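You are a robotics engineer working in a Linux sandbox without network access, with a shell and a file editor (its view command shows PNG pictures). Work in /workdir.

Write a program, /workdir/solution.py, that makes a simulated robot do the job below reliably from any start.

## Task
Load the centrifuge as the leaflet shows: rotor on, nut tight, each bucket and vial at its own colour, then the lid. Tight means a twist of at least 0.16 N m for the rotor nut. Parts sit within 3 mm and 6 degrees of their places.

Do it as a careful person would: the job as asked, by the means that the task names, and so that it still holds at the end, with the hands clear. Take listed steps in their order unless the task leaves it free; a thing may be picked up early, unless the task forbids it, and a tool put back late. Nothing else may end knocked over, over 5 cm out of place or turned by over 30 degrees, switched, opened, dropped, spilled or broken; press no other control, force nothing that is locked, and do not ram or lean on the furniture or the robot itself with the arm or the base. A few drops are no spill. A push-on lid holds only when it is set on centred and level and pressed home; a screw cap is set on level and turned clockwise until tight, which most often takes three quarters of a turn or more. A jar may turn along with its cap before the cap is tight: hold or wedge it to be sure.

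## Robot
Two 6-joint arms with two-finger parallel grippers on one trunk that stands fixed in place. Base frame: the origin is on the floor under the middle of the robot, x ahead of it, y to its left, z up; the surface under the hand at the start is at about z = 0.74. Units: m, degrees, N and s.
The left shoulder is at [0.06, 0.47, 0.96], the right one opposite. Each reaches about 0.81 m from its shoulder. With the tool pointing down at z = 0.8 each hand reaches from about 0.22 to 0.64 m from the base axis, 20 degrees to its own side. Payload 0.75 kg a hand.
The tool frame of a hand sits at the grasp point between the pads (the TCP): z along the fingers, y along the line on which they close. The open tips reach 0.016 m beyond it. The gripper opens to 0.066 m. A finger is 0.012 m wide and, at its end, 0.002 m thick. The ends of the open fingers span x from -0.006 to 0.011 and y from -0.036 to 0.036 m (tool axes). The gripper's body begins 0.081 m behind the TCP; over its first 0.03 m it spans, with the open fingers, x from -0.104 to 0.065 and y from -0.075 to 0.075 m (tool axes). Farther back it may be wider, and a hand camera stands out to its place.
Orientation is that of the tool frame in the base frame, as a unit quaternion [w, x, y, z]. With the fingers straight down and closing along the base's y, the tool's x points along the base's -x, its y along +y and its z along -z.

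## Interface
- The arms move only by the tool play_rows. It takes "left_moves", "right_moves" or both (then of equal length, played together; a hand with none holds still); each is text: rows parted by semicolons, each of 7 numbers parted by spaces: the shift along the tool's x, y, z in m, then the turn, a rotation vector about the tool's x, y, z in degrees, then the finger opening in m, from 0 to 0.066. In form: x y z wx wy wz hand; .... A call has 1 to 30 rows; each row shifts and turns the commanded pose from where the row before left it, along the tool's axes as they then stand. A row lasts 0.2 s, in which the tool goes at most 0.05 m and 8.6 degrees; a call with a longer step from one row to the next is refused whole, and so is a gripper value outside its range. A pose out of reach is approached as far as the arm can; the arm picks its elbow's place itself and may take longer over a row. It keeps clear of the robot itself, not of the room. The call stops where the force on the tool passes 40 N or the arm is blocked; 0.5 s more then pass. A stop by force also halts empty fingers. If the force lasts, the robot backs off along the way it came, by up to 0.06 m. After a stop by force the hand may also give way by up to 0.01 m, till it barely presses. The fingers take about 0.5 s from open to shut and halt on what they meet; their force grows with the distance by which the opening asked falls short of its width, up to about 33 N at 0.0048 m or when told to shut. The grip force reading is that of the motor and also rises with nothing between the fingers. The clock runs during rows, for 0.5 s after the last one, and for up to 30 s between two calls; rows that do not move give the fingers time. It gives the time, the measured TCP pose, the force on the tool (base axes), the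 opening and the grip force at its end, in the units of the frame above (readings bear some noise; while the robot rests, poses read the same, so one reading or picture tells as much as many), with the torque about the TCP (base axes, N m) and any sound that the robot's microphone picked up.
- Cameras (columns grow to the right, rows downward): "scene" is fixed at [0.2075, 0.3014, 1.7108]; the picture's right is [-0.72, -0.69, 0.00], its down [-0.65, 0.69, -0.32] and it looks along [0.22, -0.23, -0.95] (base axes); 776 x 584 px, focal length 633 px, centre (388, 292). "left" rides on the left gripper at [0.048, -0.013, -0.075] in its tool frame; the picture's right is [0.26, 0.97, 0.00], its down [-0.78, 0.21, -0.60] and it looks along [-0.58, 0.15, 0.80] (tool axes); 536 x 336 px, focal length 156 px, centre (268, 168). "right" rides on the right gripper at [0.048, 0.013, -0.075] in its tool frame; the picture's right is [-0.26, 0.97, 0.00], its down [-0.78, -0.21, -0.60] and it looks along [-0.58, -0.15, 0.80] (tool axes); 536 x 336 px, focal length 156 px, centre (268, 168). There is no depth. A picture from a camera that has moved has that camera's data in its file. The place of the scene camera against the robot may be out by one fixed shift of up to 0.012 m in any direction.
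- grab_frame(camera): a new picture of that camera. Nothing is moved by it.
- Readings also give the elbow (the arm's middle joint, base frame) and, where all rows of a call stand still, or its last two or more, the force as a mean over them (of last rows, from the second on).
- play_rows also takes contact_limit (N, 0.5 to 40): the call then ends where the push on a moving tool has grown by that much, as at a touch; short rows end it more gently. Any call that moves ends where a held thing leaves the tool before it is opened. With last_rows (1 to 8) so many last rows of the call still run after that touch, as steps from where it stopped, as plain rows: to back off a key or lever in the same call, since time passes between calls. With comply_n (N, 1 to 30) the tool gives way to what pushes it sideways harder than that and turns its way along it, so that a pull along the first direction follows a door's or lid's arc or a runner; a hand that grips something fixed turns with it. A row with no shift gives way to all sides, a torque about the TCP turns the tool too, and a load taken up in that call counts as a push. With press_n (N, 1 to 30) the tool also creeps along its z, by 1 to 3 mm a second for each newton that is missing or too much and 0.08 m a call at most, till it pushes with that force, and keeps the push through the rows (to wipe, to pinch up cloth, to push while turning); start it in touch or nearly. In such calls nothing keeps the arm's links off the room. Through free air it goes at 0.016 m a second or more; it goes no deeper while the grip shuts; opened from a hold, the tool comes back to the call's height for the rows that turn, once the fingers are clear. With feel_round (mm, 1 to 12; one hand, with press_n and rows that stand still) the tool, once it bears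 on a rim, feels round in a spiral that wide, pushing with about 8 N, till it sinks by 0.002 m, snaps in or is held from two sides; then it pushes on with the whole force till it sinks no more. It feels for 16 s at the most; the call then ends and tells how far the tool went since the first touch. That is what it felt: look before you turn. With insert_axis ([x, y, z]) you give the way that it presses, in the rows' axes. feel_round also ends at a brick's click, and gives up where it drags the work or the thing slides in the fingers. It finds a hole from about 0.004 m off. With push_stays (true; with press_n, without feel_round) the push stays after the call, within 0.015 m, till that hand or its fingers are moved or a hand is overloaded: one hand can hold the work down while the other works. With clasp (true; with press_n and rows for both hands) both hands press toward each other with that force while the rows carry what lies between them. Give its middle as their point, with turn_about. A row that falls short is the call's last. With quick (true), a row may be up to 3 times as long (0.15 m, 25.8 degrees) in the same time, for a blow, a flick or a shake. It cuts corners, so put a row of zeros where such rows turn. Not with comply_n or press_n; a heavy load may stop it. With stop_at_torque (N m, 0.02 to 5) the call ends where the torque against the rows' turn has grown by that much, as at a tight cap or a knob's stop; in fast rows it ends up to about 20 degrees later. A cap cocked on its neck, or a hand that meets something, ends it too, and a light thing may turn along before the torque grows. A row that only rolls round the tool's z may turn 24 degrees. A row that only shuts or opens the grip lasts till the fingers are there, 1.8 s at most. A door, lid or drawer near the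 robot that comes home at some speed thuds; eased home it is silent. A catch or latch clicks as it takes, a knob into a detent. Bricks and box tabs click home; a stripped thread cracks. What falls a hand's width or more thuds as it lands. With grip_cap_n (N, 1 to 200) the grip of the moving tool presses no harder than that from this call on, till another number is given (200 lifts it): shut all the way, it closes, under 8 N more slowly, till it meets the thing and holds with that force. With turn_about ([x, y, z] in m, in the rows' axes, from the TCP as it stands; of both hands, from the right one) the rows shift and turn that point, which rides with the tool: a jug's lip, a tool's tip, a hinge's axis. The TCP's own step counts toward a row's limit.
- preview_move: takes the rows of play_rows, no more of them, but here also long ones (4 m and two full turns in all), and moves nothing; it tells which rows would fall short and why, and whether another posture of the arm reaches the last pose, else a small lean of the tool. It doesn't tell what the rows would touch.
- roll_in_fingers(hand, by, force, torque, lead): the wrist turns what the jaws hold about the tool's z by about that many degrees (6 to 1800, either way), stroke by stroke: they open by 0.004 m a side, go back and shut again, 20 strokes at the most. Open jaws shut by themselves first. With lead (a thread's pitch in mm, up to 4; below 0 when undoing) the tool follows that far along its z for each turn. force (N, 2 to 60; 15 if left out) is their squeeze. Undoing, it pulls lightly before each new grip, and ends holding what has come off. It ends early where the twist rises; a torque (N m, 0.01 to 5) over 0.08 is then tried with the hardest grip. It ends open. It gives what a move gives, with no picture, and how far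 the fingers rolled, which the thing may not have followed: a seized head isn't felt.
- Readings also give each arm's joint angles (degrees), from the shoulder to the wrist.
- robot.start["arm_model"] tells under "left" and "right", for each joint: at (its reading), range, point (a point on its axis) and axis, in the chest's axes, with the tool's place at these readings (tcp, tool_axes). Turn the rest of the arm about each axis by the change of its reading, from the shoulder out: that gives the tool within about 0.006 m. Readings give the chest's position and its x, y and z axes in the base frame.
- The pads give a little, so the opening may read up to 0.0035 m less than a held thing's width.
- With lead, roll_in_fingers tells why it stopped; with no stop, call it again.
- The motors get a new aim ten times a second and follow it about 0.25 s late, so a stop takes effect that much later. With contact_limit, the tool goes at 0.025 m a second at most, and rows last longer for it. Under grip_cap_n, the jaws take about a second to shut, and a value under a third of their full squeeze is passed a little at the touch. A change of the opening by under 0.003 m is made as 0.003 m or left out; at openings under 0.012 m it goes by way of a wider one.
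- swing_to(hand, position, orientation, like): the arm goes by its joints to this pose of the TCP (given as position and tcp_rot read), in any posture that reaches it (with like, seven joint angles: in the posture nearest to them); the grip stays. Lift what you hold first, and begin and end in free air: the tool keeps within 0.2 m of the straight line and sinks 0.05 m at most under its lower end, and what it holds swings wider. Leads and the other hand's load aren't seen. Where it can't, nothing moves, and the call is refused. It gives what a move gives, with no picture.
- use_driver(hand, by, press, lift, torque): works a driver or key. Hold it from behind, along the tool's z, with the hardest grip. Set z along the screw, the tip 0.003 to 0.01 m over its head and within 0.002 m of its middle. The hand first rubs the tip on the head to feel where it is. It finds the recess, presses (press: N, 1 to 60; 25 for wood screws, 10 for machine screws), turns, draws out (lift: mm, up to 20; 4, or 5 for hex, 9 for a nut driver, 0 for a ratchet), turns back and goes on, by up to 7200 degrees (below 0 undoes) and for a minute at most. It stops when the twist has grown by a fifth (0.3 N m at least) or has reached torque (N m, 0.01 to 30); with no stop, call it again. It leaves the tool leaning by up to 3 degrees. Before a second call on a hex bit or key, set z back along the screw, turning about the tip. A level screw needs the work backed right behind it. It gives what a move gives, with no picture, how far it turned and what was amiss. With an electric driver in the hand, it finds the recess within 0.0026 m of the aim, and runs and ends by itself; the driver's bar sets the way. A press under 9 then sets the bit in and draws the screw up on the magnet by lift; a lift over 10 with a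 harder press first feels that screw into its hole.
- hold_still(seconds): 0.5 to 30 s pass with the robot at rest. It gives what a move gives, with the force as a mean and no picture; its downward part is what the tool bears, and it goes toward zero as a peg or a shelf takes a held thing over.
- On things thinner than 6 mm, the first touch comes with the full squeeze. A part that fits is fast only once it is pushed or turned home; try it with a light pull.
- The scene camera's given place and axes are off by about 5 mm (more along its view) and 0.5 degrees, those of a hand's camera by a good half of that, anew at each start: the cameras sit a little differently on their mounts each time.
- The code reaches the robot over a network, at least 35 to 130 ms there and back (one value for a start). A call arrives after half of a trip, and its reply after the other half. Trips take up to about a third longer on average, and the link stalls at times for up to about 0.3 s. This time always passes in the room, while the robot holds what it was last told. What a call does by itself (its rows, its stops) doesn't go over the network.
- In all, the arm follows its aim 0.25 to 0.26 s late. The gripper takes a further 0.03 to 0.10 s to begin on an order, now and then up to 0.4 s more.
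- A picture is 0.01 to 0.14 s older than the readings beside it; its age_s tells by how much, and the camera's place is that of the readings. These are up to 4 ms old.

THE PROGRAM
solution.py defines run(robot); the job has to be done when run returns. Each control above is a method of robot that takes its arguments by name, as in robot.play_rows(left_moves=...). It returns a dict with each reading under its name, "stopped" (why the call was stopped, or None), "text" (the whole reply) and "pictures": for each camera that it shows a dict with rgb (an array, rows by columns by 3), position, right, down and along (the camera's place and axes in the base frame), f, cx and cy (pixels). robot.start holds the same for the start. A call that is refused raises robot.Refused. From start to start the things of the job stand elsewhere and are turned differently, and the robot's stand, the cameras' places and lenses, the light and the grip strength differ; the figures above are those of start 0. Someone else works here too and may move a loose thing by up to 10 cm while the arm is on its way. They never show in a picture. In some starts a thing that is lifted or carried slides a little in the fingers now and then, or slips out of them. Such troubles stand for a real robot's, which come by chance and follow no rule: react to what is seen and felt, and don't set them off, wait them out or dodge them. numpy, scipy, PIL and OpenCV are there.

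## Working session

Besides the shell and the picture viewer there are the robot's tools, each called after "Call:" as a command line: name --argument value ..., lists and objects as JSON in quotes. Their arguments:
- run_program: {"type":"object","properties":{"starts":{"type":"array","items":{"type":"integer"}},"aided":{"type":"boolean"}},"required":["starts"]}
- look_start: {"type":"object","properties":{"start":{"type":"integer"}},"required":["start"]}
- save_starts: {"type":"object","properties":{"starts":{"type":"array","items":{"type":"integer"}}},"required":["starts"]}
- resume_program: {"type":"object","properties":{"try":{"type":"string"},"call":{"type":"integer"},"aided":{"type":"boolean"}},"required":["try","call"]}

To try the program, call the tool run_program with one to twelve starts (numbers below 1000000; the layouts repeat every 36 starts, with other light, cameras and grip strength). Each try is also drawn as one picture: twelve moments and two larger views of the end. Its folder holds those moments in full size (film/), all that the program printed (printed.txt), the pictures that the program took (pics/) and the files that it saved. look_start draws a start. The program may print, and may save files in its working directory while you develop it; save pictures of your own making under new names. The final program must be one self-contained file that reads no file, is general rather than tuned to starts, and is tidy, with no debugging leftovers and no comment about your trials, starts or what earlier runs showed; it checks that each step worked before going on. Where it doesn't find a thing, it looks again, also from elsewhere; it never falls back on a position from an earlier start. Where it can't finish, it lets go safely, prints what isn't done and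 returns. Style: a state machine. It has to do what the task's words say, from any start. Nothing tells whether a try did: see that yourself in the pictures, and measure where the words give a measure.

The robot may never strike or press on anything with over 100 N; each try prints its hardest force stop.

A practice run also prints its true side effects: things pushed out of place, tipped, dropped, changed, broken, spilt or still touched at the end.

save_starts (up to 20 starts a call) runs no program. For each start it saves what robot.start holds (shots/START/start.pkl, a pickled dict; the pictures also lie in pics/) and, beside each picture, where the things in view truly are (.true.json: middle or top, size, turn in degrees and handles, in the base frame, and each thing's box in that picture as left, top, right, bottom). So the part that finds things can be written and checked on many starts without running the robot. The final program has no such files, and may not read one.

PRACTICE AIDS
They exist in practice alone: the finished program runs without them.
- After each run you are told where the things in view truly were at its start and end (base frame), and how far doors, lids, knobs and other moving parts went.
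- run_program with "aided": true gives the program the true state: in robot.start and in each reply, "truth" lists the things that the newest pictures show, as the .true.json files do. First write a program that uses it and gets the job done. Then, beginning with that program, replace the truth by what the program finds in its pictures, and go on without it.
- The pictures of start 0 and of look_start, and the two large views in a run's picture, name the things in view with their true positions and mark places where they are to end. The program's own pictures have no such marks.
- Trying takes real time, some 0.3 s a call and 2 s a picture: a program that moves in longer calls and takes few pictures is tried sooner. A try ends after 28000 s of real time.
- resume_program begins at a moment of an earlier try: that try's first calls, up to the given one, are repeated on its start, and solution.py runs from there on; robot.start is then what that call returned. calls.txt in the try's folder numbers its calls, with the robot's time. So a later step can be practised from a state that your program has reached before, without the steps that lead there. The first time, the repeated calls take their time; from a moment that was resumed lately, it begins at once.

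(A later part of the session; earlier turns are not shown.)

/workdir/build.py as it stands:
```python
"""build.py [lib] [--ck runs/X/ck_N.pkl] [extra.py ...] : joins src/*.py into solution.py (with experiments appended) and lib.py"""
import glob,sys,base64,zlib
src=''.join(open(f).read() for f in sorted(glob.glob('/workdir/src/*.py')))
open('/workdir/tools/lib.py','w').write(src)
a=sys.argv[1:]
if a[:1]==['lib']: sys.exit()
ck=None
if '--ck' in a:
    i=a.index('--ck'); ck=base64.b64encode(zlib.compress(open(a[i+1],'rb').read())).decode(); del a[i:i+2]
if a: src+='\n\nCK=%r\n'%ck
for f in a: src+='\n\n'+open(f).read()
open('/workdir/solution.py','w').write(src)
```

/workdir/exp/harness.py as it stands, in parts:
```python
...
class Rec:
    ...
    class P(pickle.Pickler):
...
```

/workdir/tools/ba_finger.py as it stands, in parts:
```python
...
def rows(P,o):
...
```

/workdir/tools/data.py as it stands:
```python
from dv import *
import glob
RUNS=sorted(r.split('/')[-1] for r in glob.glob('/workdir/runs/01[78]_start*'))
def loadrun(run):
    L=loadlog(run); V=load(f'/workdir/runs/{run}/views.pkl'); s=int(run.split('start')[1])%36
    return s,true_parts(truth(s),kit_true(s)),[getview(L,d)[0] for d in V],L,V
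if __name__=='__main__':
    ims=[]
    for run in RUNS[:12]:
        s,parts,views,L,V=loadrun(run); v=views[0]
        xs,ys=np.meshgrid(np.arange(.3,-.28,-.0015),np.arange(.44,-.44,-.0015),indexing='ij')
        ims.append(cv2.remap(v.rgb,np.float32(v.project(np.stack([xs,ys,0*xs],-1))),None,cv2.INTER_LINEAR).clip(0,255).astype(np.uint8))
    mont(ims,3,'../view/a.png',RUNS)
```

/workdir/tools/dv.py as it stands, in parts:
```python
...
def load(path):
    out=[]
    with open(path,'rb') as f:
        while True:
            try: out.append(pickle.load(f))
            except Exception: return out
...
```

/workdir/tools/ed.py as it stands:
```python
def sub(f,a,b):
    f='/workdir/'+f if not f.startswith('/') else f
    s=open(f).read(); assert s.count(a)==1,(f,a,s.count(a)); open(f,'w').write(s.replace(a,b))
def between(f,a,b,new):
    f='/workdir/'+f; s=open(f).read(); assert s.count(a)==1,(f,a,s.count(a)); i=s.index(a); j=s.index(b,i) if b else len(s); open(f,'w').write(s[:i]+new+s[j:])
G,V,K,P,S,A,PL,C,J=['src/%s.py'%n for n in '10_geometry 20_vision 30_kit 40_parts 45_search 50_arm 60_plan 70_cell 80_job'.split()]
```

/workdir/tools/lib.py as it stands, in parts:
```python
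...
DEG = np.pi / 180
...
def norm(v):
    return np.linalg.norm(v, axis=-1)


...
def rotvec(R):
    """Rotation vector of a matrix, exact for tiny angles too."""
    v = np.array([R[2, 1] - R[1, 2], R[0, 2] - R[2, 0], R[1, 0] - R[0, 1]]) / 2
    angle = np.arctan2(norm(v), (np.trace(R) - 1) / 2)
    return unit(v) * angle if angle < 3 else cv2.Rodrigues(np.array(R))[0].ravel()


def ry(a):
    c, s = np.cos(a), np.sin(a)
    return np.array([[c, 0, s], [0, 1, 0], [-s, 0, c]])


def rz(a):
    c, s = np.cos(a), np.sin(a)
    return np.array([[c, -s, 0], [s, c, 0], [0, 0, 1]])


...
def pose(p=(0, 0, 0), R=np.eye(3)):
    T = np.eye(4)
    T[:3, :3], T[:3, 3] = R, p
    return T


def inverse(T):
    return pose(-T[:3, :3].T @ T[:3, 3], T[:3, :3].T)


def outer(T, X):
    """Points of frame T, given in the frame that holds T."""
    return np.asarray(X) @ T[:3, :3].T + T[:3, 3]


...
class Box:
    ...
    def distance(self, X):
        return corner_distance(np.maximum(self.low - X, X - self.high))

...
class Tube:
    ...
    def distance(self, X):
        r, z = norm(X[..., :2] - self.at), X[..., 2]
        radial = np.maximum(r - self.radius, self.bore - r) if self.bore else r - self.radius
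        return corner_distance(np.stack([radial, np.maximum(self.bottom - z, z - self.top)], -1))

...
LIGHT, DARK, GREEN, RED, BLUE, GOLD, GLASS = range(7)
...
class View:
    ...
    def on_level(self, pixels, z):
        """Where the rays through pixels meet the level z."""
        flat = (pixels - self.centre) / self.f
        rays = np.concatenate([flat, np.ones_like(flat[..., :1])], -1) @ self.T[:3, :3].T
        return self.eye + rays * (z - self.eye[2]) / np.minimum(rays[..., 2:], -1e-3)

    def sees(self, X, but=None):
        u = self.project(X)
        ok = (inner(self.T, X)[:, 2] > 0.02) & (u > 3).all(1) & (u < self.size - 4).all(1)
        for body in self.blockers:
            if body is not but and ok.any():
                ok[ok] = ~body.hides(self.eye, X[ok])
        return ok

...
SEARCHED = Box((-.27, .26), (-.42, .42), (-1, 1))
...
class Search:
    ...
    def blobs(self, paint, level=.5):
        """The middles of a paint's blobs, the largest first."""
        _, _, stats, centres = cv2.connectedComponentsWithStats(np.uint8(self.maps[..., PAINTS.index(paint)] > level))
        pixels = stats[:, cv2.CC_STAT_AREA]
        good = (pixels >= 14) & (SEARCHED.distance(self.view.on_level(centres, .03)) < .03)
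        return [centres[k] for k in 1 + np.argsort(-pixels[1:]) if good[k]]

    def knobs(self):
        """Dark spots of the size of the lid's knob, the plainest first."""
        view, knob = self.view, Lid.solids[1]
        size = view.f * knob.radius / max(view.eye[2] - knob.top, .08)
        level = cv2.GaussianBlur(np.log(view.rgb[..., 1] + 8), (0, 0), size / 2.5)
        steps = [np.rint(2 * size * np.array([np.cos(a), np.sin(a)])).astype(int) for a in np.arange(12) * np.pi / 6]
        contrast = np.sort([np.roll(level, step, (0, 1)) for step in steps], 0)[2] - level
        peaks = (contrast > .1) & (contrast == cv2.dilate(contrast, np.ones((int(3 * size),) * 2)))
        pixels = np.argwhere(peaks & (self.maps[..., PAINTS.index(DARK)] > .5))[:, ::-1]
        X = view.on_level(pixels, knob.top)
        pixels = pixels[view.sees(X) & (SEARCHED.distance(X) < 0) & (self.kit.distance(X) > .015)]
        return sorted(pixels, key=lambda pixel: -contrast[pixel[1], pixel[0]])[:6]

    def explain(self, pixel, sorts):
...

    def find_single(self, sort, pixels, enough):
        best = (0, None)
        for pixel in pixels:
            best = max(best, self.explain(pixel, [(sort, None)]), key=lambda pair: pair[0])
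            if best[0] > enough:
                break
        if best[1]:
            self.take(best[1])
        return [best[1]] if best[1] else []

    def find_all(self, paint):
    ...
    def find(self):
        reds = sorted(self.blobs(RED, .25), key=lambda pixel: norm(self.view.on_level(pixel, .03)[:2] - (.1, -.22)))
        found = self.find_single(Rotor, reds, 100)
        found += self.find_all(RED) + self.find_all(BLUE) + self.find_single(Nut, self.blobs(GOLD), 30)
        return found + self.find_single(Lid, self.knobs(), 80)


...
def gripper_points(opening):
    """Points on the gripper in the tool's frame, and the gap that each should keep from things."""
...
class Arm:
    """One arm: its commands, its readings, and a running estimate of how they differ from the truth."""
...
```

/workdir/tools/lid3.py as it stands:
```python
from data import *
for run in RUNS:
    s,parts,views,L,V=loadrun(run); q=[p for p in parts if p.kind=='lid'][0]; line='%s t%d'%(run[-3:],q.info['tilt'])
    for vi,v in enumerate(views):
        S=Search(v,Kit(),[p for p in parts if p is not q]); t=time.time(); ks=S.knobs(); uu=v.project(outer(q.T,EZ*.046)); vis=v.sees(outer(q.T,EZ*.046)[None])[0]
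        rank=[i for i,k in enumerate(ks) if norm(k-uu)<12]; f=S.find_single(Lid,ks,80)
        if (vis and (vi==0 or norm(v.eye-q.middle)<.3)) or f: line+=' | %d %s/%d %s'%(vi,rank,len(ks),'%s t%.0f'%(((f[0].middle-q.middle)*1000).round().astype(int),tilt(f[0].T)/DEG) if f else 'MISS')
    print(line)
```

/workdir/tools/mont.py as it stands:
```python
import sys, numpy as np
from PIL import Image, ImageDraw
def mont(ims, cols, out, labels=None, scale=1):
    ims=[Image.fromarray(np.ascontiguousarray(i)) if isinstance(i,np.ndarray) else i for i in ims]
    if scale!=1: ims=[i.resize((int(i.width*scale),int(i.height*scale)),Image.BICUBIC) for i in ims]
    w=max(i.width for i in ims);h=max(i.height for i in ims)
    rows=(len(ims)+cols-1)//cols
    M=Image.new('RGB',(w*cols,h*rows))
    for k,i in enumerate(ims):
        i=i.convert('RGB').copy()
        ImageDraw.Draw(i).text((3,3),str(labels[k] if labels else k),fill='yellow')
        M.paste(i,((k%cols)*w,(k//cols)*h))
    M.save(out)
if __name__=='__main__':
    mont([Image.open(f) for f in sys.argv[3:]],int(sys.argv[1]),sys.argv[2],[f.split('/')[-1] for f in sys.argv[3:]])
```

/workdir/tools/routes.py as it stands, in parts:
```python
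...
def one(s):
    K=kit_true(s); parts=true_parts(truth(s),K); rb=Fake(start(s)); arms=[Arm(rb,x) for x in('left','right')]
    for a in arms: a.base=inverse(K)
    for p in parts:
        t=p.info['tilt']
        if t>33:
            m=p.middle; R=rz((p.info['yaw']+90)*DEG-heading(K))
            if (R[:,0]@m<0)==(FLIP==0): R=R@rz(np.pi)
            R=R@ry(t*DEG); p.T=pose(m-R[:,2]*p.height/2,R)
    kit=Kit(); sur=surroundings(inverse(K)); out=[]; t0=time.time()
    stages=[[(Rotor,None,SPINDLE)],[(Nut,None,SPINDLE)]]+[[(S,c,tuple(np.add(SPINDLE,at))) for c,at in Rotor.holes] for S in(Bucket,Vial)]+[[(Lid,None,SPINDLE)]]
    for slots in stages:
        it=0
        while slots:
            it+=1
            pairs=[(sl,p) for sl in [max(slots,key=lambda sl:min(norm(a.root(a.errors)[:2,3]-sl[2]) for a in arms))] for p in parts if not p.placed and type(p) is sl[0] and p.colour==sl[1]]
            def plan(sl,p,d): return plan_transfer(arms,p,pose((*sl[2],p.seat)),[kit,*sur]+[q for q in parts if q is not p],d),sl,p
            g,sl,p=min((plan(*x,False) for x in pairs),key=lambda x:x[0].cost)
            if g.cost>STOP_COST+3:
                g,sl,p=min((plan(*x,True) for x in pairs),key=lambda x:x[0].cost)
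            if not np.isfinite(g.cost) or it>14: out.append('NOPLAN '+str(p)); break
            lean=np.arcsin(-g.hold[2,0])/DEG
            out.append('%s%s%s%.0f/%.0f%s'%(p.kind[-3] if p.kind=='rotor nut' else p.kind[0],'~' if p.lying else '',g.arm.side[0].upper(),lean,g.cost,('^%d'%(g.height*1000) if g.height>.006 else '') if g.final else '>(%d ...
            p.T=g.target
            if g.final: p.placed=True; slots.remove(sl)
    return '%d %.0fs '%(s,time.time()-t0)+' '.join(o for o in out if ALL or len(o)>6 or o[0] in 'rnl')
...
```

```bash
cd /workdir/tools && python - <<'E'
from ed import *
sub(S,'''        pixels = pixels[view.sees(X) & (SEARCHED.distance(X) < 0) & (self.kit.distance(X) > .015)]
        return sorted(pixels, key=lambda pixel: -contrast[pixel[1], pixel[0]])[:6]
''','''        return pixels[view.sees(X) & (SEARCHED.distance(X) < 0) & (self.kit.distance(X * (1, 1, .7)) > .03)]
''')
sub(S,"lid's knob, the plainest first.","lid's knob.")
between(S,'        reds = sorted','        found += self.find_all(RED)','''        found = self.find_single(Rotor, self.blobs(RED, .25), (.1, -.22), 100)
''')
sub(S,'self.find_single(Nut, self.blobs(GOLD), 30)','self.find_single(Nut, self.blobs(GOLD), (-.1, .28), 30)')
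sub(S,'self.knobs(), 80','self.knobs(), (.1, .22), 80')
sub(S,'''    def find_single(self, sort, pixels, enough):
        best = (0, None)
        for pixel in pixels:''','''    def find_single(self, sort, pixels, likeliest, enough):
        """Try pixels for a part of which there is only one, from its likeliest place outward."""
        best = (0, None)
        for pixel in sorted(pixels, key=lambda pixel: norm(self.view.on_level(pixel, .03)[:2] - likeliest))[:12]:''')
sub('tools/lid3.py','S.find_single(Lid,ks,80)','S.find_single(Lid,ks,(.1,.22),80)')
E
python ../build.py lib; python lid3.py;  sed -i 's/surroundings(inverse(K))/surroundings(inverse(K),Box((-.02,.6),(-.7,-.345),(-.1,.066)))/' routes.py; python routes.py "[0,3,11,19,27,33,8,13,24,26,29,34]"
```

```text
108 t6 | 0 [0]/14 [ 1 -1 -1] t8 | 2 [1]/2 [ 2  0 -2] t7
109 t0 | 0 [2]/17 [ 1  0 -1] t1 | 2 [0]/1 [ 0  0 -1] t0
110 t6 | 0 [5]/16 [ 1  1 -2] t8 | 2 [1]/2 [ 1  0 -1] t6
111 t0 | 0 [2]/23 [-1  0  0] t0 | 2 [2]/4 [-1  0  0] t0
112 t0 | 0 [17]/23 [-1  0  0] t0 | 2 [1]/3 [0 0 0] t0
113 t5 | 2 [4]/6 [ 3 -2 -2] t6
114 t0 | 0 [4]/13 [-2 -1  0] t0 | 2 [1]/2 [-1  0  0] t0
115 t0 | 0 [9]/19 [-1  0  0] t0 | 2 [1]/2 [0 0 0] t1
116 t0 | 0 [16]/24 [ 3  0 -1] t1 | 2 [2]/3 [ 3  0 -1] t1
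117 t0 | 0 [8]/13 [-3  0  0] t0 | 2 [2]/3 [-2  0  0] t0
118 t0 | 0 [1]/16 [-1  1 -2] t1 | 2 [1]/2 [ 0  0 -1] t0
119 t0 | 0 [2]/15 [0 0 0] t0 | 2 [2]/3 [0 0 0] t0
121 t0 | 0 [9]/20 [-1  0 -1] t2 | 2 [2]/3 [-1  1  0] t0
123 t0 | 0 [2]/15 [-1  0  0] t0 | 2 [2]/4 [-1  1  0] t0
127 t0 | 0 [13]/20 [ 0  0 -2] t1 | 2 [2]/3 [-1  0 -1] t0
131 t0 | 0 [18]/21 [ 1  0 -2] t1 | 2 [1]/2 [ 2 -1 -1] t0
132 t0 | 0 [4]/17 [ 0 -1  0] t0 | 2 [1]/2 [ 1 -1  0] t0
134 t0 | 0 [8]/22 [-1 -1  0] t0 | 2 [3]/4 [1 0 0] t0
135 t0 | 0 [9]/24 [-2  0  0] t0 | 2 [3]/5 [-1  1  0] t0
137 t0 | 0 []/15 MISS | 2 [2]/3 [-1  1  0] t0
141 t0 | 0 [14]/29 [-1 -1  0] t0 | 2 [3]/5 [-1 -1  0] t0
143 t0 | 0 [13]/22 [1 0 0] t0 | 2 [0]/2 [1 0 0] t0
0 43s rR30/4 nL15/2 bR0/5>(-125,-90,0) v~L-82/19>(-68,78,55) lL23/1
3 42s rR45/8 nL15/1 bR0/5>(-125,-90,0) NOPLAN red vial lL15/0
11 37s rR45/7 nL7/0 v~L-82/17>(-68,78,55) lL7/0
19 71s rR7/0 nL7/5>(-125,90,0) nR7/0 v~L-82/20>(-68,-78,55) NOPLAN red vial lL38/5
27 31s rR30/7>(-152,0,0) rL15/1 nL15/1 v~L-82/13>(-68,78,55) lL15/1
33 44s rR30/3 nL38/5 bR30/7^13 bR30/6^13 vL0/9>(-125,90,0) v~L-75/14>(-68,78,55) lL38/5
8 35s rR15/0 nL30/4 b~R38/11>(-125,90,0) lL30/3
13 38s rR38/5 nL15/1 bR0/5>(-125,-90,0) NOPLAN blue bucket lL15/1
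24 29s rR38/5 nL15/2 b~R90/27>(-68,-78,55) lL23/1
26 32s rR23/7>(-152,0,0) rL15/1 nL15/1 b~R-75/12>(-68,-78,55) lL23/1
29 45s rR7/0 n~L38/8>(-125,0,0) nR7/0 NOPLAN red bucket lR45/8
34 40s rR30/3 nL30/5 bR38/9^13 bR0/7>(-125,-90,0) NOPLAN blue bucket lL30/4
```

```bash
cd /workdir && cat > exp/prev.py <<'E'
import re,pickle
def run(robot):
    out=[]
    for side in ('left','right'):
        a=Arm(robot,side)
        for y,z in ((.19,.755),(.12,.755),(.28,.755),(.19,.80)) if side=='left' else ((-.2,.755),):
            for h in range(0,360,45):
                for lean in ((-20,0,20) if abs(y)>.15 and abs(y)<.25 and z<.78 else (0,)):
                    R=ry(-lean*DEG)@rz(h*DEG)@ry(np.pi)
                    for op in (.032,):
                        cur=a.reading; rows=[]
                        for T in (pose((.36,y,.9),R),pose((.36,y,z),R),pose((.12,y,z),R)):
                            d=inverse(cur)@T; cur=T; rows.append(' '.join('%.5f'%x for x in (*d[:3,3],*rotvec(d[:3,:3])/DEG,op)))
                        r=robot.preview_move(**{side+'_moves':'; '.join(rows)}); out.append((side,y,z,h,lean,R,r['text']))
    print(list(r.keys())); print(r['text'][:600])
    pickle.dump(out,open('prev.pkl','wb'))
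E
python build.py exp/prev.py
```

```text
(no output)
```

Call:
run_program --starts '[3]'

```text
start 3: the program ran to its end; ended at 8 s after 72 calls; force stops 0; side effects: none; picture: runs/024_start3/film.png
truly, at the start (base frame, m): white centrifuge middle [0.482, 0.074, 0.814], turned -86.0 degrees; rotor middle [0.588, -0.122, 0.762], turned 155.0 degrees; red bucket middle [0.441, -0.089, 0.773], turned 94.0 degrees; red vial middle [0.388, 0.216, 0.78], turned 94.0 degrees; red bucket middle [0.306, -0.221, 0.763], turned 44.0 degrees; red vial middle [0.26, 0.198, 0.748], turned -91.0 degrees; blue bucket middle [0.445, -0.154, 0.773], turned 94.0 degrees; blue vial middle [0.325, 0.308, 0.78], turned 43.0 degrees; blue bucket middle [0.379, -0.093, 0.773], turned 94.0 degrees; blue vial middle [0.384, 0.268, 0.78], turned 94.0 degrees; centrifuge lid middle [0.529, 0.294, 0.778], turned 90.0 degrees; rotor nut middle [0.367, 0.329, 0.758], turned 94.0 degrees; green kit board middle [0.46, 0.073, 0.758], turned -86.0 degrees; green lead middle [0.589, 0.445, 0.743]; sample label middle [0.536, -0.335, 0.815], turned -90.0 degrees
truly, at the end (base frame, m): white centrifuge middle [0.482, 0.074, 0.814], turned -86.0 degrees; rotor middle [0.588, -0.122, 0.762], turned 155.0 degrees; red bucket middle [0.441, -0.089, 0.773], turned 94.0 degrees; red vial middle [0.388, 0.216, 0.78], turned 94.0 degrees; red bucket middle [0.306, -0.221, 0.763], turned 44.0 degrees; red vial middle [0.26, 0.198, 0.748], turned -91.0 degrees; blue bucket middle [0.445, -0.154, 0.773], turned 94.0 degrees; blue vial middle [0.325, 0.308, 0.78], turned 43.0 degrees; blue bucket middle [0.379, -0.093, 0.773], turned 94.0 degrees; blue vial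 middle [0.384, 0.268, 0.78], turned 94.0 degrees; centrifuge lid middle [0.529, 0.294, 0.778], turned 90.0 degrees; rotor nut middle [0.367, 0.329, 0.758], turned 94.0 degrees; green kit board middle [0.46, 0.073, 0.758], turned -86.0 degrees; green lead middle [0.589, 0.445, 0.743]; sample label middle [0.536, -0.335, 0.815], turned -90.0 degrees
['stopped', 'text', 'right hand would fall short', 'pictures']
right hand would fall short: row 3 (row 3: the arm would meet the robot's body; short by 0.15 m and 0.0 degrees; no clear posture reaches the last pose from here)
```

```bash
cd /workdir/tools && python -c "
from dv import *
import re
O=pickle.load(open('../runs/024_start3/prev.pkl','rb')); cur=None
for side,y,z,h,lean,R,t in O:
    m=re.findall(r'row (\d): ([^;]*); short by ([\d.]+) m and ([\d.]+)',t)
    if (side,y,z)!=cur: cur=(side,y,z); print('\n',cur,end=' ')
    if not m: print(' h%d/%d ok'%(h,lean),end=''); continue
    row,why,d,a=m[-1]; x=.12+float(d); P=outer(pose((x,y,z),R),gripper_points(.032)[0]); i=np.argmin(P[:,0])
    print(' h%d/%d%s x%.0f(%.0f,z%.0f)%s'%(h,lean,'' if len(m)==1 and row=='3' else '*',x*1000,P[i,0]*1000,P[i,2]*1000,'' if 'body' in why else '?'),end='')
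"
```

```text
 ('left', 0.19, 0.755)  h0/-20 x183(144,z843) h0/0 x234(167,z849) h0/20 x263(163,z942) h45/-20 x216(178,z854) h45/0 x239(169,z858) h45/20 x267(152,z937) h90/-20 x216(172,z856) h90/0 x251(175,z858) h90/20 x346(239,z826)? h135/-20 x215(162,z881) h135/0* x237(144,z895)? h135/20* x138(3,z855)? h180/-20 x183(118,z885) h180/0 x201(95,z895) h180/20 x322(175,z850) h225/-20 x214(161,z881) h225/0 x239(146,z895) h225/20 x298(163,z855) h270/-20 x217(173,z856) h270/0 x251(175,z858) h270/20 x279(172,z826) h315/-20 x216(178,z854) h315/0 x239(169,z858) h315/20 x267(152,z937)
 ('left', 0.12, 0.755)  h0/0 x234(167,z849) h45/0 x239(169,z858) h90/0 x251(175,z858) h135/0* x131(38,z895)? h180/0 x201(95,z895) h225/0 x239(146,z895) h270/0 x249(173,z858) h315/0 x237(167,z858)
 ('left', 0.28, 0.755)  h0/0 x236(169,z849) h45/0 x239(169,z858) h90/0 x251(175,z858) h135/0 x265(172,z895)? h180/0 x201(95,z895) h225/0 x239(146,z895) h270/0 x251(175,z858) h315/0 x239(169,z858)
 ('left', 0.19, 0.8)  h0/0 x192(125,z894) h45/0 x225(155,z903) h90/0 x230(154,z903) h135/0* x191(98,z940)? h180/0 x194(88,z940) h225/0 x226(133,z940) h270/0 x230(154,z903) h315/0 x225(155,z903)
 ('right', -0.2, 0.755)  h0/-20 x186(147,z843) h0/0 x236(169,z849) h0/20 x266(166,z942) h45/-20 x218(180,z854) h45/0 x240(170,z858) h45/20 x270(155,z937) h90/-20 x219(175,z856) h90/0 x252(176,z858) h90/20 x281(174,z826) h135/-20 x217(164,z881) h135/0 x242(149,z895) h135/20 x300(165,z855) h180/-20 x184(119,z885) h180/0 x204(98,z895) h180/20 x324(177,z850) h225/-20 x217(164,z881) h225/0 x349(256,z895)? h225/20* x148(13,z855)? h270/-20 x219(175,z856) h270/0 x252(176,z858) h270/20 x346(239,z826)? h315/-20 x218(180,z854) h315/0 x240(170,z858) h315/20 x270(155,z937)
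```

```bash
cd /workdir && ls && wc -l src/* && cat build.py && cat src/10_geometry.py src/50_arm.py
```

```text
ba1.pkl
ba2.pkl
build.py
exp
pics
runs
shots
solution.py
src
src_ctx4
start0
tools
view
  165 src/10_geometry.py
  243 src/20_vision.py
   67 src/30_kit.py
  160 src/40_parts.py
  199 src/45_search.py
  287 src/50_arm.py
  143 src/60_plan.py
  181 src/70_cell.py
  351 src/80_job.py
 1796 total
"""build.py [lib] [--ck runs/X/ck_N.pkl] [extra.py ...] : joins src/*.py into solution.py (with experiments appended) and lib.py"""
import glob,sys,base64,zlib
src=''.join(open(f).read() for f in sorted(glob.glob('/workdir/src/*.py')))
open('/workdir/tools/lib.py','w').write(src)
a=sys.argv[1:]
if a[:1]==['lib']: sys.exit()
ck=None
if '--ck' in a:
    i=a.index('--ck'); ck=base64.b64encode(zlib.compress(open(a[i+1],'rb').read())).decode(); del a[i:i+2]
if a: src+='\n\nCK=%r\n'%ck
for f in a: src+='\n\n'+open(f).read()
open('/workdir/solution.py','w').write(src)
"""Load the centrifuge as its leaflet shows: rotor, nut, buckets, vials, lid.

Everything is reckoned in the frame of the kit board (x away from the robot, y to
the left, z up from its top face), in metres and radians. Each picture is placed in
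that frame by fitting the kit's known edges, which also calibrates the soft arms.
"""
import itertools
from collections import namedtuple
from contextlib import suppress

import cv2
import numpy as np
from scipy.spatial import ConvexHull

DEG = np.pi / 180
EX, EY, EZ = np.eye(3)


# ---------------------------------------------------------------- geometry

def norm(v):
    return np.linalg.norm(v, axis=-1)


def unit(v):
    return v / np.maximum(norm(v), 1e-12)[..., None]


def wrap(angle, period=2 * np.pi):
    return (angle + period / 2) % period - period / 2


def rot(vector):
    return cv2.Rodrigues(np.asarray(vector, float))[0]


def rotvec(R):
    """Rotation vector of a matrix, exact for tiny angles too."""
    v = np.array([R[2, 1] - R[1, 2], R[0, 2] - R[2, 0], R[1, 0] - R[0, 1]]) / 2
    angle = np.arctan2(norm(v), (np.trace(R) - 1) / 2)
    return unit(v) * angle if angle < 3 else cv2.Rodrigues(np.array(R))[0].ravel()


def ry(a):
    c, s = np.cos(a), np.sin(a)
    return np.array([[c, 0, s], [0, 1, 0], [-s, 0, c]])


def rz(a):
    c, s = np.cos(a), np.sin(a)
    return np.array([[c, -s, 0], [s, c, 0], [0, 0, 1]])


def between(a, b):
    """The smallest rotation that takes direction a to direction b."""
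    axis = np.cross(a, b)
    return rot(unit(axis) * np.arctan2(norm(axis), a @ b))


def pose(p=(0, 0, 0), R=np.eye(3)):
    T = np.eye(4)
    T[:3, :3], T[:3, 3] = R, p
    return T


def inverse(T):
    return pose(-T[:3, :3].T @ T[:3, 3], T[:3, :3].T)


def outer(T, X):
    """Points of frame T, given in the frame that holds T."""
    return np.asarray(X) @ T[:3, :3].T + T[:3, 3]


def inner(T, X):
    """Points of the frame that holds T, given in frame T."""
    return (X - T[:3, 3]) @ T[:3, :3]


def nudged(T, step):
    """T shifted by step[:3] and turned about its own origin by step[3:]."""
    return pose(T[:3, 3] + step[:3], rot(step[3:]) @ T[:3, :3])


def shifted(T, shift):
    return pose(T[:3, 3] + shift, T[:3, :3])


def turned(T, point, R):
    """T turned by R about a point."""
    return pose(point + R @ (T[:3, 3] - point), R @ T[:3, :3])


def gap(A, B):
    """The step that nudges A to B."""
    return np.r_[B[:3, 3] - A[:3, 3], rotvec(B[:3, :3] @ A[:3, :3].T)]


def tilt(T):
    return np.arccos(np.clip(T[2, 2], -1, 1))


def heading(T):
    return np.arctan2(T[1, 0], T[0, 0])


def variances(*spreads):
    return np.diag(np.hstack(spreads) ** 2.0)


def slab_span(start, step, low, high):
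    """Where the lines start + t * step enter and leave the range from low to high."""
    step = np.where(abs(step) < 1e-12, 1e-12, step)
    a, b = (low - start) / step, (high - start) / step
    return np.minimum(a, b), np.maximum(a, b)


def corner_distance(excess):
    return norm(np.maximum(excess, 0)) + np.minimum(excess.max(-1), 0)


class Box:
    def __init__(self, xs, ys, zs):
        self.low, self.high = np.transpose([xs, ys, zs])

    def distance(self, X):
        return corner_distance(np.maximum(self.low - X, X - self.high))

    def hides(self, eye, X, reach):
        enter, leave = slab_span(eye, X - eye, self.low, self.high)
        return np.maximum(enter.max(1), 0) < np.minimum(leave.min(1), reach)


class Tube:
    """A cylinder along z, with or without a bore."""

    def __init__(self, radius, bottom, top, bore=0.0, at=(0.0, 0.0)):
        self.radius, self.bottom, self.top, self.bore, self.at = radius, bottom, top, bore, np.array(at)

    def distance(self, X):
        r, z = norm(X[..., :2] - self.at), X[..., 2]
        radial = np.maximum(r - self.radius, self.bore - r) if self.bore else r - self.radius
        return corner_distance(np.stack([radial, np.maximum(self.bottom - z, z - self.top)], -1))

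    def hides(self, eye, X, reach):
        start, step = eye[:2] - self.at, X[:, :2] - eye[:2]
        a, b = (step ** 2).sum(1) + 1e-14, step @ start
        root = np.sqrt(np.maximum(b * b - a * (start @ start - (self.radius - 2e-4) ** 2), 0))
        enter, leave = slab_span(eye[2], X[:, 2] - eye[2], self.bottom + 2e-4, self.top - 2e-4)
        enter = np.maximum(np.maximum(enter, (-b - root) / a), 0)
        leave = np.minimum(np.minimum(leave, (-b + root) / a), reach)
        widest = np.maximum(norm(start + enter[:, None] * step), norm(start + leave[:, None] * step))
        return (enter < leave) & (widest > self.bore + 2e-4)


class Hull:
    """The convex hull of some points, grown by a margin."""

    def __init__(self, points, margin):
        planes = np.unique(ConvexHull(points).equations.round(6), axis=0)
        self.normals, self.levels = planes[:, :3], margin - planes[:, 3]

    def hides(self, eye, X, reach):
        enter, leave = slab_span(self.normals @ eye, (X - eye) @ self.normals.T, -9.0, self.levels)
        return np.maximum(enter.max(1), 0) < np.minimum(leave.min(1), reach)


# ---------------------------------------------------------------- the arms

UPPER_ARM, FOREARM, HAND = np.hypot(.06, .3), .3, .2
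ELBOW_OFFSET = np.arctan2(.06, .3)
JOINT_RANGE = np.array([(-170, 170), (-100, 68), (14, 172), (-168, 168), (8, 122), (-168, 168)]) * DEG
WIDEST = .066
PAD = np.array([.0027, 0, .0095])

# Sections of a finger: z, lowest and highest x, nearest and farthest y from its gripping face.
FINGER = np.array([(.0155, -.0021, .0074, 0, .0027), (-.03, -.0185, .017, .0045, .0216),
                   (-.038, -.0213, .0265, .0053, .028), (-.048, -.025, .0305, .0063, .028),
                   (-.06, -.025, .025, .0063, .028), (-.08, -.017, .023, .0063, .04)])
GRIPPER_BOXES = (((-.016, .023), (-.076, .076), (-.103, -.08)), ((.045, .067), (-.024, .024), (-.094, -.069)),
                 ((-.106, -.052), (-.025, .025), (-.14, -.1)), ((-.032, .03), (-.035, .035), (-.21, -.11)))


def finger_points(sections, opening, side):
    return np.array([(x, side * (y + opening / 2), z) for z, x0, x1, y0, y1 in sections
                     for x, y in itertools.product((x0, (x0 + x1) / 2, x1), (y0, y1))])


def gripper_points(opening):
    """Points on the gripper in the tool's frame, and the gap that each should keep from things."""
    levels = np.array([.0155, .008, 0, -.009, -.019, -.03, -.038, -.048, -.06, -.07])
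    sections = np.transpose([np.interp(-levels, -FINGER[:, 0], column) for column in FINGER.T])
    groups = [finger_points(sections, opening, side) for side in (-1, 1)]
    for box in GRIPPER_BOXES:
        groups.append(list(itertools.product(*(np.linspace(a, b, int((b - a) / .03) + 2) for a, b in box))))
    points = np.vstack(groups)
    return points, np.interp(-points[:, 2], (-.0155, .03, .09), (0, .003, .007))


class Fingers(Body):
    faint, sample_pixels = 6.0, 2.0

    def __init__(self, T, opening):
        super().__init__(T)
        self.opening = opening
        self.solids = [Hull(finger_points(sections, opening, side), .0008)
                       for side in (-1, 1) for sections in (FINGER[:2], FINGER[1:])]
        self.solids.append(Box((-.03, .023), (-.076, .076), (-.103, -.06)))

    def edges(self, eye):
        front, back, heel = (.0074, 0, .0155), (-.0021, 0, .0155), (-.02, .0049, -.0345)
        rows = []
        for a, b in ((front, back), (back, heel), ((.0074, .0027, .0155), (.0126, .0131, -.0095))):
            for side in (-1, 1):
                ends = (np.array([a, b, (0, .003, 0)]) + [0, self.opening / 2, 0]) * [1, side, 1]
                rows.append(line(*ends[:2], unit(ends[2] - ends[:2].mean(0)), DARK, .001))
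        return np.vstack(rows)


def forward(q):
    """The tool's pose and the elbow's place, from the shoulder."""
    fore = rz(q[0]) @ ry(q[1] + q[2])
    elbow = (rz(q[0]) @ ry(q[1] + ELBOW_OFFSET))[:, 2] * UPPER_ARM
    R = fore @ rz(q[3]) @ ry(q[4]) @ rz(q[5])
    return pose(elbow + fore[:, 2] * FOREARM + R[:, 2] * HAND, R), elbow


def backward(T):
    """Joint angles for one or many tool poses from the shoulder, and how far out the wrist is."""
    R = T[..., :3, :3]
    wrist = T[..., :3, 3] - R[..., 2] * HAND
    d = norm(wrist)
    turn, lean = np.arctan2(wrist[..., 1], wrist[..., 0]), np.arctan2(norm(wrist[..., :2]), wrist[..., 2])
    a = np.arccos(np.clip((UPPER_ARM ** 2 + d * d - FOREARM ** 2) / (2 * UPPER_ARM * d), -1, 1))
    b = np.arccos(np.clip((FOREARM ** 2 + d * d - UPPER_ARM ** 2) / (2 * FOREARM * d), -1, 1))
    c, s, cf, sf = np.cos(turn), np.sin(turn), np.cos(lean + b), np.sin(lean + b)
    M = np.stack([np.stack(axis, -1) for axis in ((c * cf, s * cf, -sf), (-s, c, 0 * c), (c * sf, s * sf, cf))], -2) @ R
    return np.stack([turn, lean - a - ELBOW_OFFSET, a + b + ELBOW_OFFSET, np.arctan2(M[..., 1, 2], M[..., 0, 2]),
                     np.arccos(np.clip(M[..., 2, 2], -1, 1)), np.arctan2(M[..., 2, 1], -M[..., 2, 0])], -1), d


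def quaternion_matrix(q):
    q = unit(np.array(q, float))
    return rot(unit(q[1:]) * 2 * np.arctan2(norm(q[1:]), q[0]))


def matrix_quaternion(R):
    v = rotvec(R)
    return [np.cos(norm(v) / 2), *(unit(v) * np.sin(norm(v) / 2))]


class Setback(Exception):
    """A step did not work as it should have."""


class TorqueReached(Setback):
    """A turn ended at the torque that it was given as its limit."""


class Arm:
    """One arm: its commands, its readings, and a running estimate of how they differ from the truth."""
    OFFSETS, SAG, BASE, DRIFT = slice(0, 6), slice(6, 9), slice(9, 15), slice(15, 21)
    DRIFT_COV = variances([.002] * 3, [.5 * DEG] * 3)
    # For each joint: its finest step, the scatter of its stops, and how fast its bias changes on the way.
    FINE = np.array([.03, .1, .12, .1, .08, .15]) * DEG
    SCATTER = np.array([.04, .2, .3, .22, .25, .2]) * DEG
    WANDER = np.array([.12, 1, 1, .9, .8, .6]) * DEG

    def __init__(self, robot, side):
        self.robot, self.side = robot, side
        self.sign = 1 if side == "left" else -1
        self.shoulder = pose(np.add(robot.start["chest position"], (.06, .47 * self.sign, 0)))
        self.mount = pose((.048, -.013 * self.sign, -.075), rz(-14.84 * DEG * self.sign) @ ry(-36.62 * DEG) @ rz(90 * DEG))
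        self.base = pose()
        self.errors = np.zeros(21)
        self.cov = variances(np.array([.7, 1, 1.5, 2, 2, 3]) * DEG, [2 * DEG] * 3, [.009] * 3, [.5 * DEG] * 3, [0] * 6)
        self.cov[self.DRIFT, self.DRIFT] = self.DRIFT_COV
        self.friction = np.c_[np.zeros(6), np.ones(6)]
        self.friction_cov = np.array([variances(3 * scatter, .35) for scatter in self.SCATTER])
        self.q, self.shunned = None, []
        self.read(robot.start)
        self.start_afresh()
        self.grip = WIDEST

    # Readings and the true pose

    def read(self, reply):
        side = self.side
        self.reading = pose(reply[side + "_position"], quaternion_matrix(reply[side + "_tcp_rot"]))
        self.opening = reply[side + "_opening"]
        self.force, self.torque = np.array(reply[side + "_ft_force"]), np.array(reply[side + "_ft_torque"])
        q = np.array(reply[side + "_joint angles"])[[0, 1, 3, 4, 5, 6]] * DEG
        q *= np.where([1, 0, 0, 1, 0, 1], -self.sign, 1)
        # The joint readings are coarser than the tool's position: refine them by it.
        T = forward(q)[0]
        J = np.transpose([gap(T, forward(q + 1e-6 * e)[0])[:3] / 1e-6 for e in np.eye(6)])
        q += np.linalg.lstsq(J, inner(self.shoulder, self.reading[:3, 3]) - T[:3, 3], rcond=.05)[0]
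        if self.q is not None:
            keep = np.ones(21)
            keep[self.DRIFT] = np.exp(-norm((q - self.q) * [1, 1, .6, .5, .5, .4]) / 1.5 - .003)
            self.errors *= keep
            self.cov *= np.outer(keep, keep)
            self.cov[self.DRIFT, self.DRIFT] += (1 - keep[-1] ** 2) * self.DRIFT_COV
        self.q = q

    def bend(self, q, errors):
        """True joint angles less their readings."""
        T, elbow = forward(q)
        out = rz(q[0])[:, 0]
        wrist = T[:3, 3] - T[:3, 2] * HAND
        hand = wrist + .5 * HAND * T[:3, 2]
        loads = np.array([hand @ out - .5, (hand - elbow) @ out - .3, (hand - wrist) @ out * np.cos(q[3])])
        bend = errors[self.OFFSETS].copy()
        bend[[1, 2, 4]] += errors[self.SAG] * loads / .5
        return bend

    def root(self, errors):
        return nudged(self.base @ self.shoulder, errors[self.BASE])

    def tool_at(self, q, errors):
        return nudged(self.root(errors) @ forward(q + self.bend(q, errors))[0], errors[self.DRIFT])

    @property
    def tool(self):
        """The best estimate of the tool's true pose."""
        return self.tool_at(self.q, self.errors)

    def postures(self, T):
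        """True joint angles and the wrist's distance from the shoulder, for one or many tool poses."""
        return backward(inverse(self.root(self.errors)) @ T)

    def joints_for(self, T):
        """What the joints read when the tool is truly at T."""
        true = self.postures(nudged(T, -self.errors[self.DRIFT]))[0]
        return true - self.bend(true - self.bend(true, self.errors), self.errors)

    # Seeing

    def picture(self, bodies):
        view = View(self.robot.grab_frame(camera=self.side)["pictures"][self.side])
        view.T = self.tool @ self.mount
        view.blockers = [Fingers(self.tool, self.opening), *bodies]
        return view

    def calibrate_mount(self):
        """Find how the camera sits on the gripper, from the fingers in its picture."""
        view = self.picture([])
        view.T, view.blockers = self.mount, []
        fit = align(view, [Fingers(pose(), self.opening)], variances([.003] * 3, [.003] * 3))
        if fit.hits[0] > .5 * fit.samples[0]:
            self.mount = view.T
            return True
        return False

    def camera_uncertainty(self):
        camera = self.tool @ self.mount
        H = np.transpose([gap(camera, self.tool_at(self.q, self.errors + 1e-6 * e) @ self.mount) / 1e-6 for e in np.eye(21)])
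        return H, H @ self.cov @ H.T + variances([.0003] * 3, [.1 * DEG] * 3)

    def learn(self, view, fit):
        """Take in where a picture was found to be taken from."""
        H, prior = self.camera_uncertainty()
        gain = self.cov @ H.T @ np.linalg.inv(prior)
        self.errors += gain @ fit.step[:6]
        self.cov -= gain @ (prior - fit.cov[:6, :6]) @ gain.T
        self.errors[self.DRIFT] += gap(self.tool, view.T @ inverse(self.mount)) * .7

    # Moving

    def friction_terms(self, q):
        """How each joint's reading less its aim depends on its bias and on its slack."""
        widths = np.array([.14, .25 + 1.1 * norm(forward(q)[0][:2, 3]), .45, .12, .15, .1]) * DEG
        return np.c_[np.ones(6), -self.lead * widths]

    def play(self, aims, grip=None, **options):
        """Command a run of joint aims, one a row or more if they lie far apart."""
        self.grip = self.grip if grip is None else grip
        rows = []
        for aim in aims:
            target = forward(aim)[0]
            step = gap(self.command, target)
            start, n = self.command, int(max(norm(step[:3]) / .045, norm(step[3:]) / (8.5 * DEG))) + 1
            for k in range(1, n + 1):
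                before, self.command = self.command, nudged(start, step * k / n)
                row = inverse(before) @ self.command
                rows.append(" ".join(f"{x:.6f}" for x in (*row[:3, 3], *rotvec(row[:3, :3]) / DEG, self.grip)))
        for first in range(0, len(rows), 30):
            reply = self.robot.play_rows(**{self.side + "_moves": "; ".join(rows[first:first + 30])}, **options)
            self.read(reply)
            if reply["stopped"]:
                self.start_afresh()
                tight = "stop_at_torque" in options and "torque" in reply["stopped"]
                raise (TorqueReached if tight else Setback)(f"the {self.side} arm was {reply['stopped']}")
            if any("out of reach" in key for key in reply):
                self.command = forward(self.q - (self.friction_terms(self.q) * self.friction).sum(1))[0]
                raise Setback(f"the {self.side} arm could not reach its aim")

    def start_afresh(self):
        """After a stop or a swing the command is the measured pose."""
        self.command, self.lead = inverse(self.shoulder) @ self.reading, np.zeros(6)
        self.friction_cov[:, 0, 0] += (4 * self.SCATTER) ** 2

    def follow(self, path, grip=None, free=True, **options):
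        """Bring the joint readings along a path, leading each joint by its slack in the way it has to go."""
        before, aims, way = self.q, [], abs(path[-1] - self.q).max()
        for q in path:
            self.lead = np.clip(self.lead + (q - before) / self.FINE, -1, 1)
            terms = self.friction_terms(q)
            aims.append(q - (terms * self.friction).sum(1))
            aims[-1][2] = max(aims[-1][2], ELBOW_OFFSET + 9 * DEG)
            before = q
        self.play(aims, grip, **options)
        self.friction_cov[:, 0, 0] += (self.WANDER * (min(way, .6) + .08)) ** 2
        if free:
            spread = np.einsum("jab,jb->ja", self.friction_cov, terms)
            gain = spread / ((spread * terms).sum(1) + (self.SCATTER * (1 + 2 * min(way, .5))) ** 2)[:, None]
            self.friction += gain * (self.q - aims[-1] - (terms * self.friction).sum(1))[:, None]
            self.friction[:, 1] = np.clip(self.friction[:, 1], .2, 2.2)
            self.friction_cov -= gain[:, :, None] * spread[:, None]

    def move(self, *poses, pace=.01, grip=None, free=True, **options):
        """Go straight through true tool poses; free says that the tool ends touching nothing."""
        path, start = [], self.tool
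        for end in poses:
            step = gap(start, end)
            n = int(max(norm(step[:3]) / pace, norm(step[3:]) / (7.7 * DEG))) + 1
            path += [self.joints_for(nudged(start, step * k / n)) for k in range(1, n + 1)]
            start = end
        self.follow(path + path[-1:], grip, free, **options)

    def settle(self, T, tolerance):
        """Correct the tool's place a few times over, till it is near enough to T."""
        for k in range(4):
            if norm(gap(T, self.tool)[:3]) > tolerance * (1 + k // 2):
                self.move(T, pace=.006)

    def sweep(self, *poses, grip=None):
        """Go through true tool poses by the joints."""
        path, start = [], self.q
        for end in map(self.joints_for, poses):
            n = int(max(norm(gap(forward(start)[0], forward(end)[0])[:3]) / .03, abs(end - start).max() / (7 * DEG))) + 1
            path += [start + (end - start) * k / n for k in (*range(1, n + 1), n)]
            start = end
        self.follow(path, grip)

    def set_grip(self, opening, **options):
        self.play([backward(self.command)[0]] * 2, opening, **options)

    def swing(self, T):
        """Go to a pose in the robot's own frame by the robot's own way."""
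        self.read(self.robot.swing_to(hand=self.side, position=list(T[:3, 3]), orientation=matrix_quaternion(T[:3, :3])))
        self.start_afresh()
```

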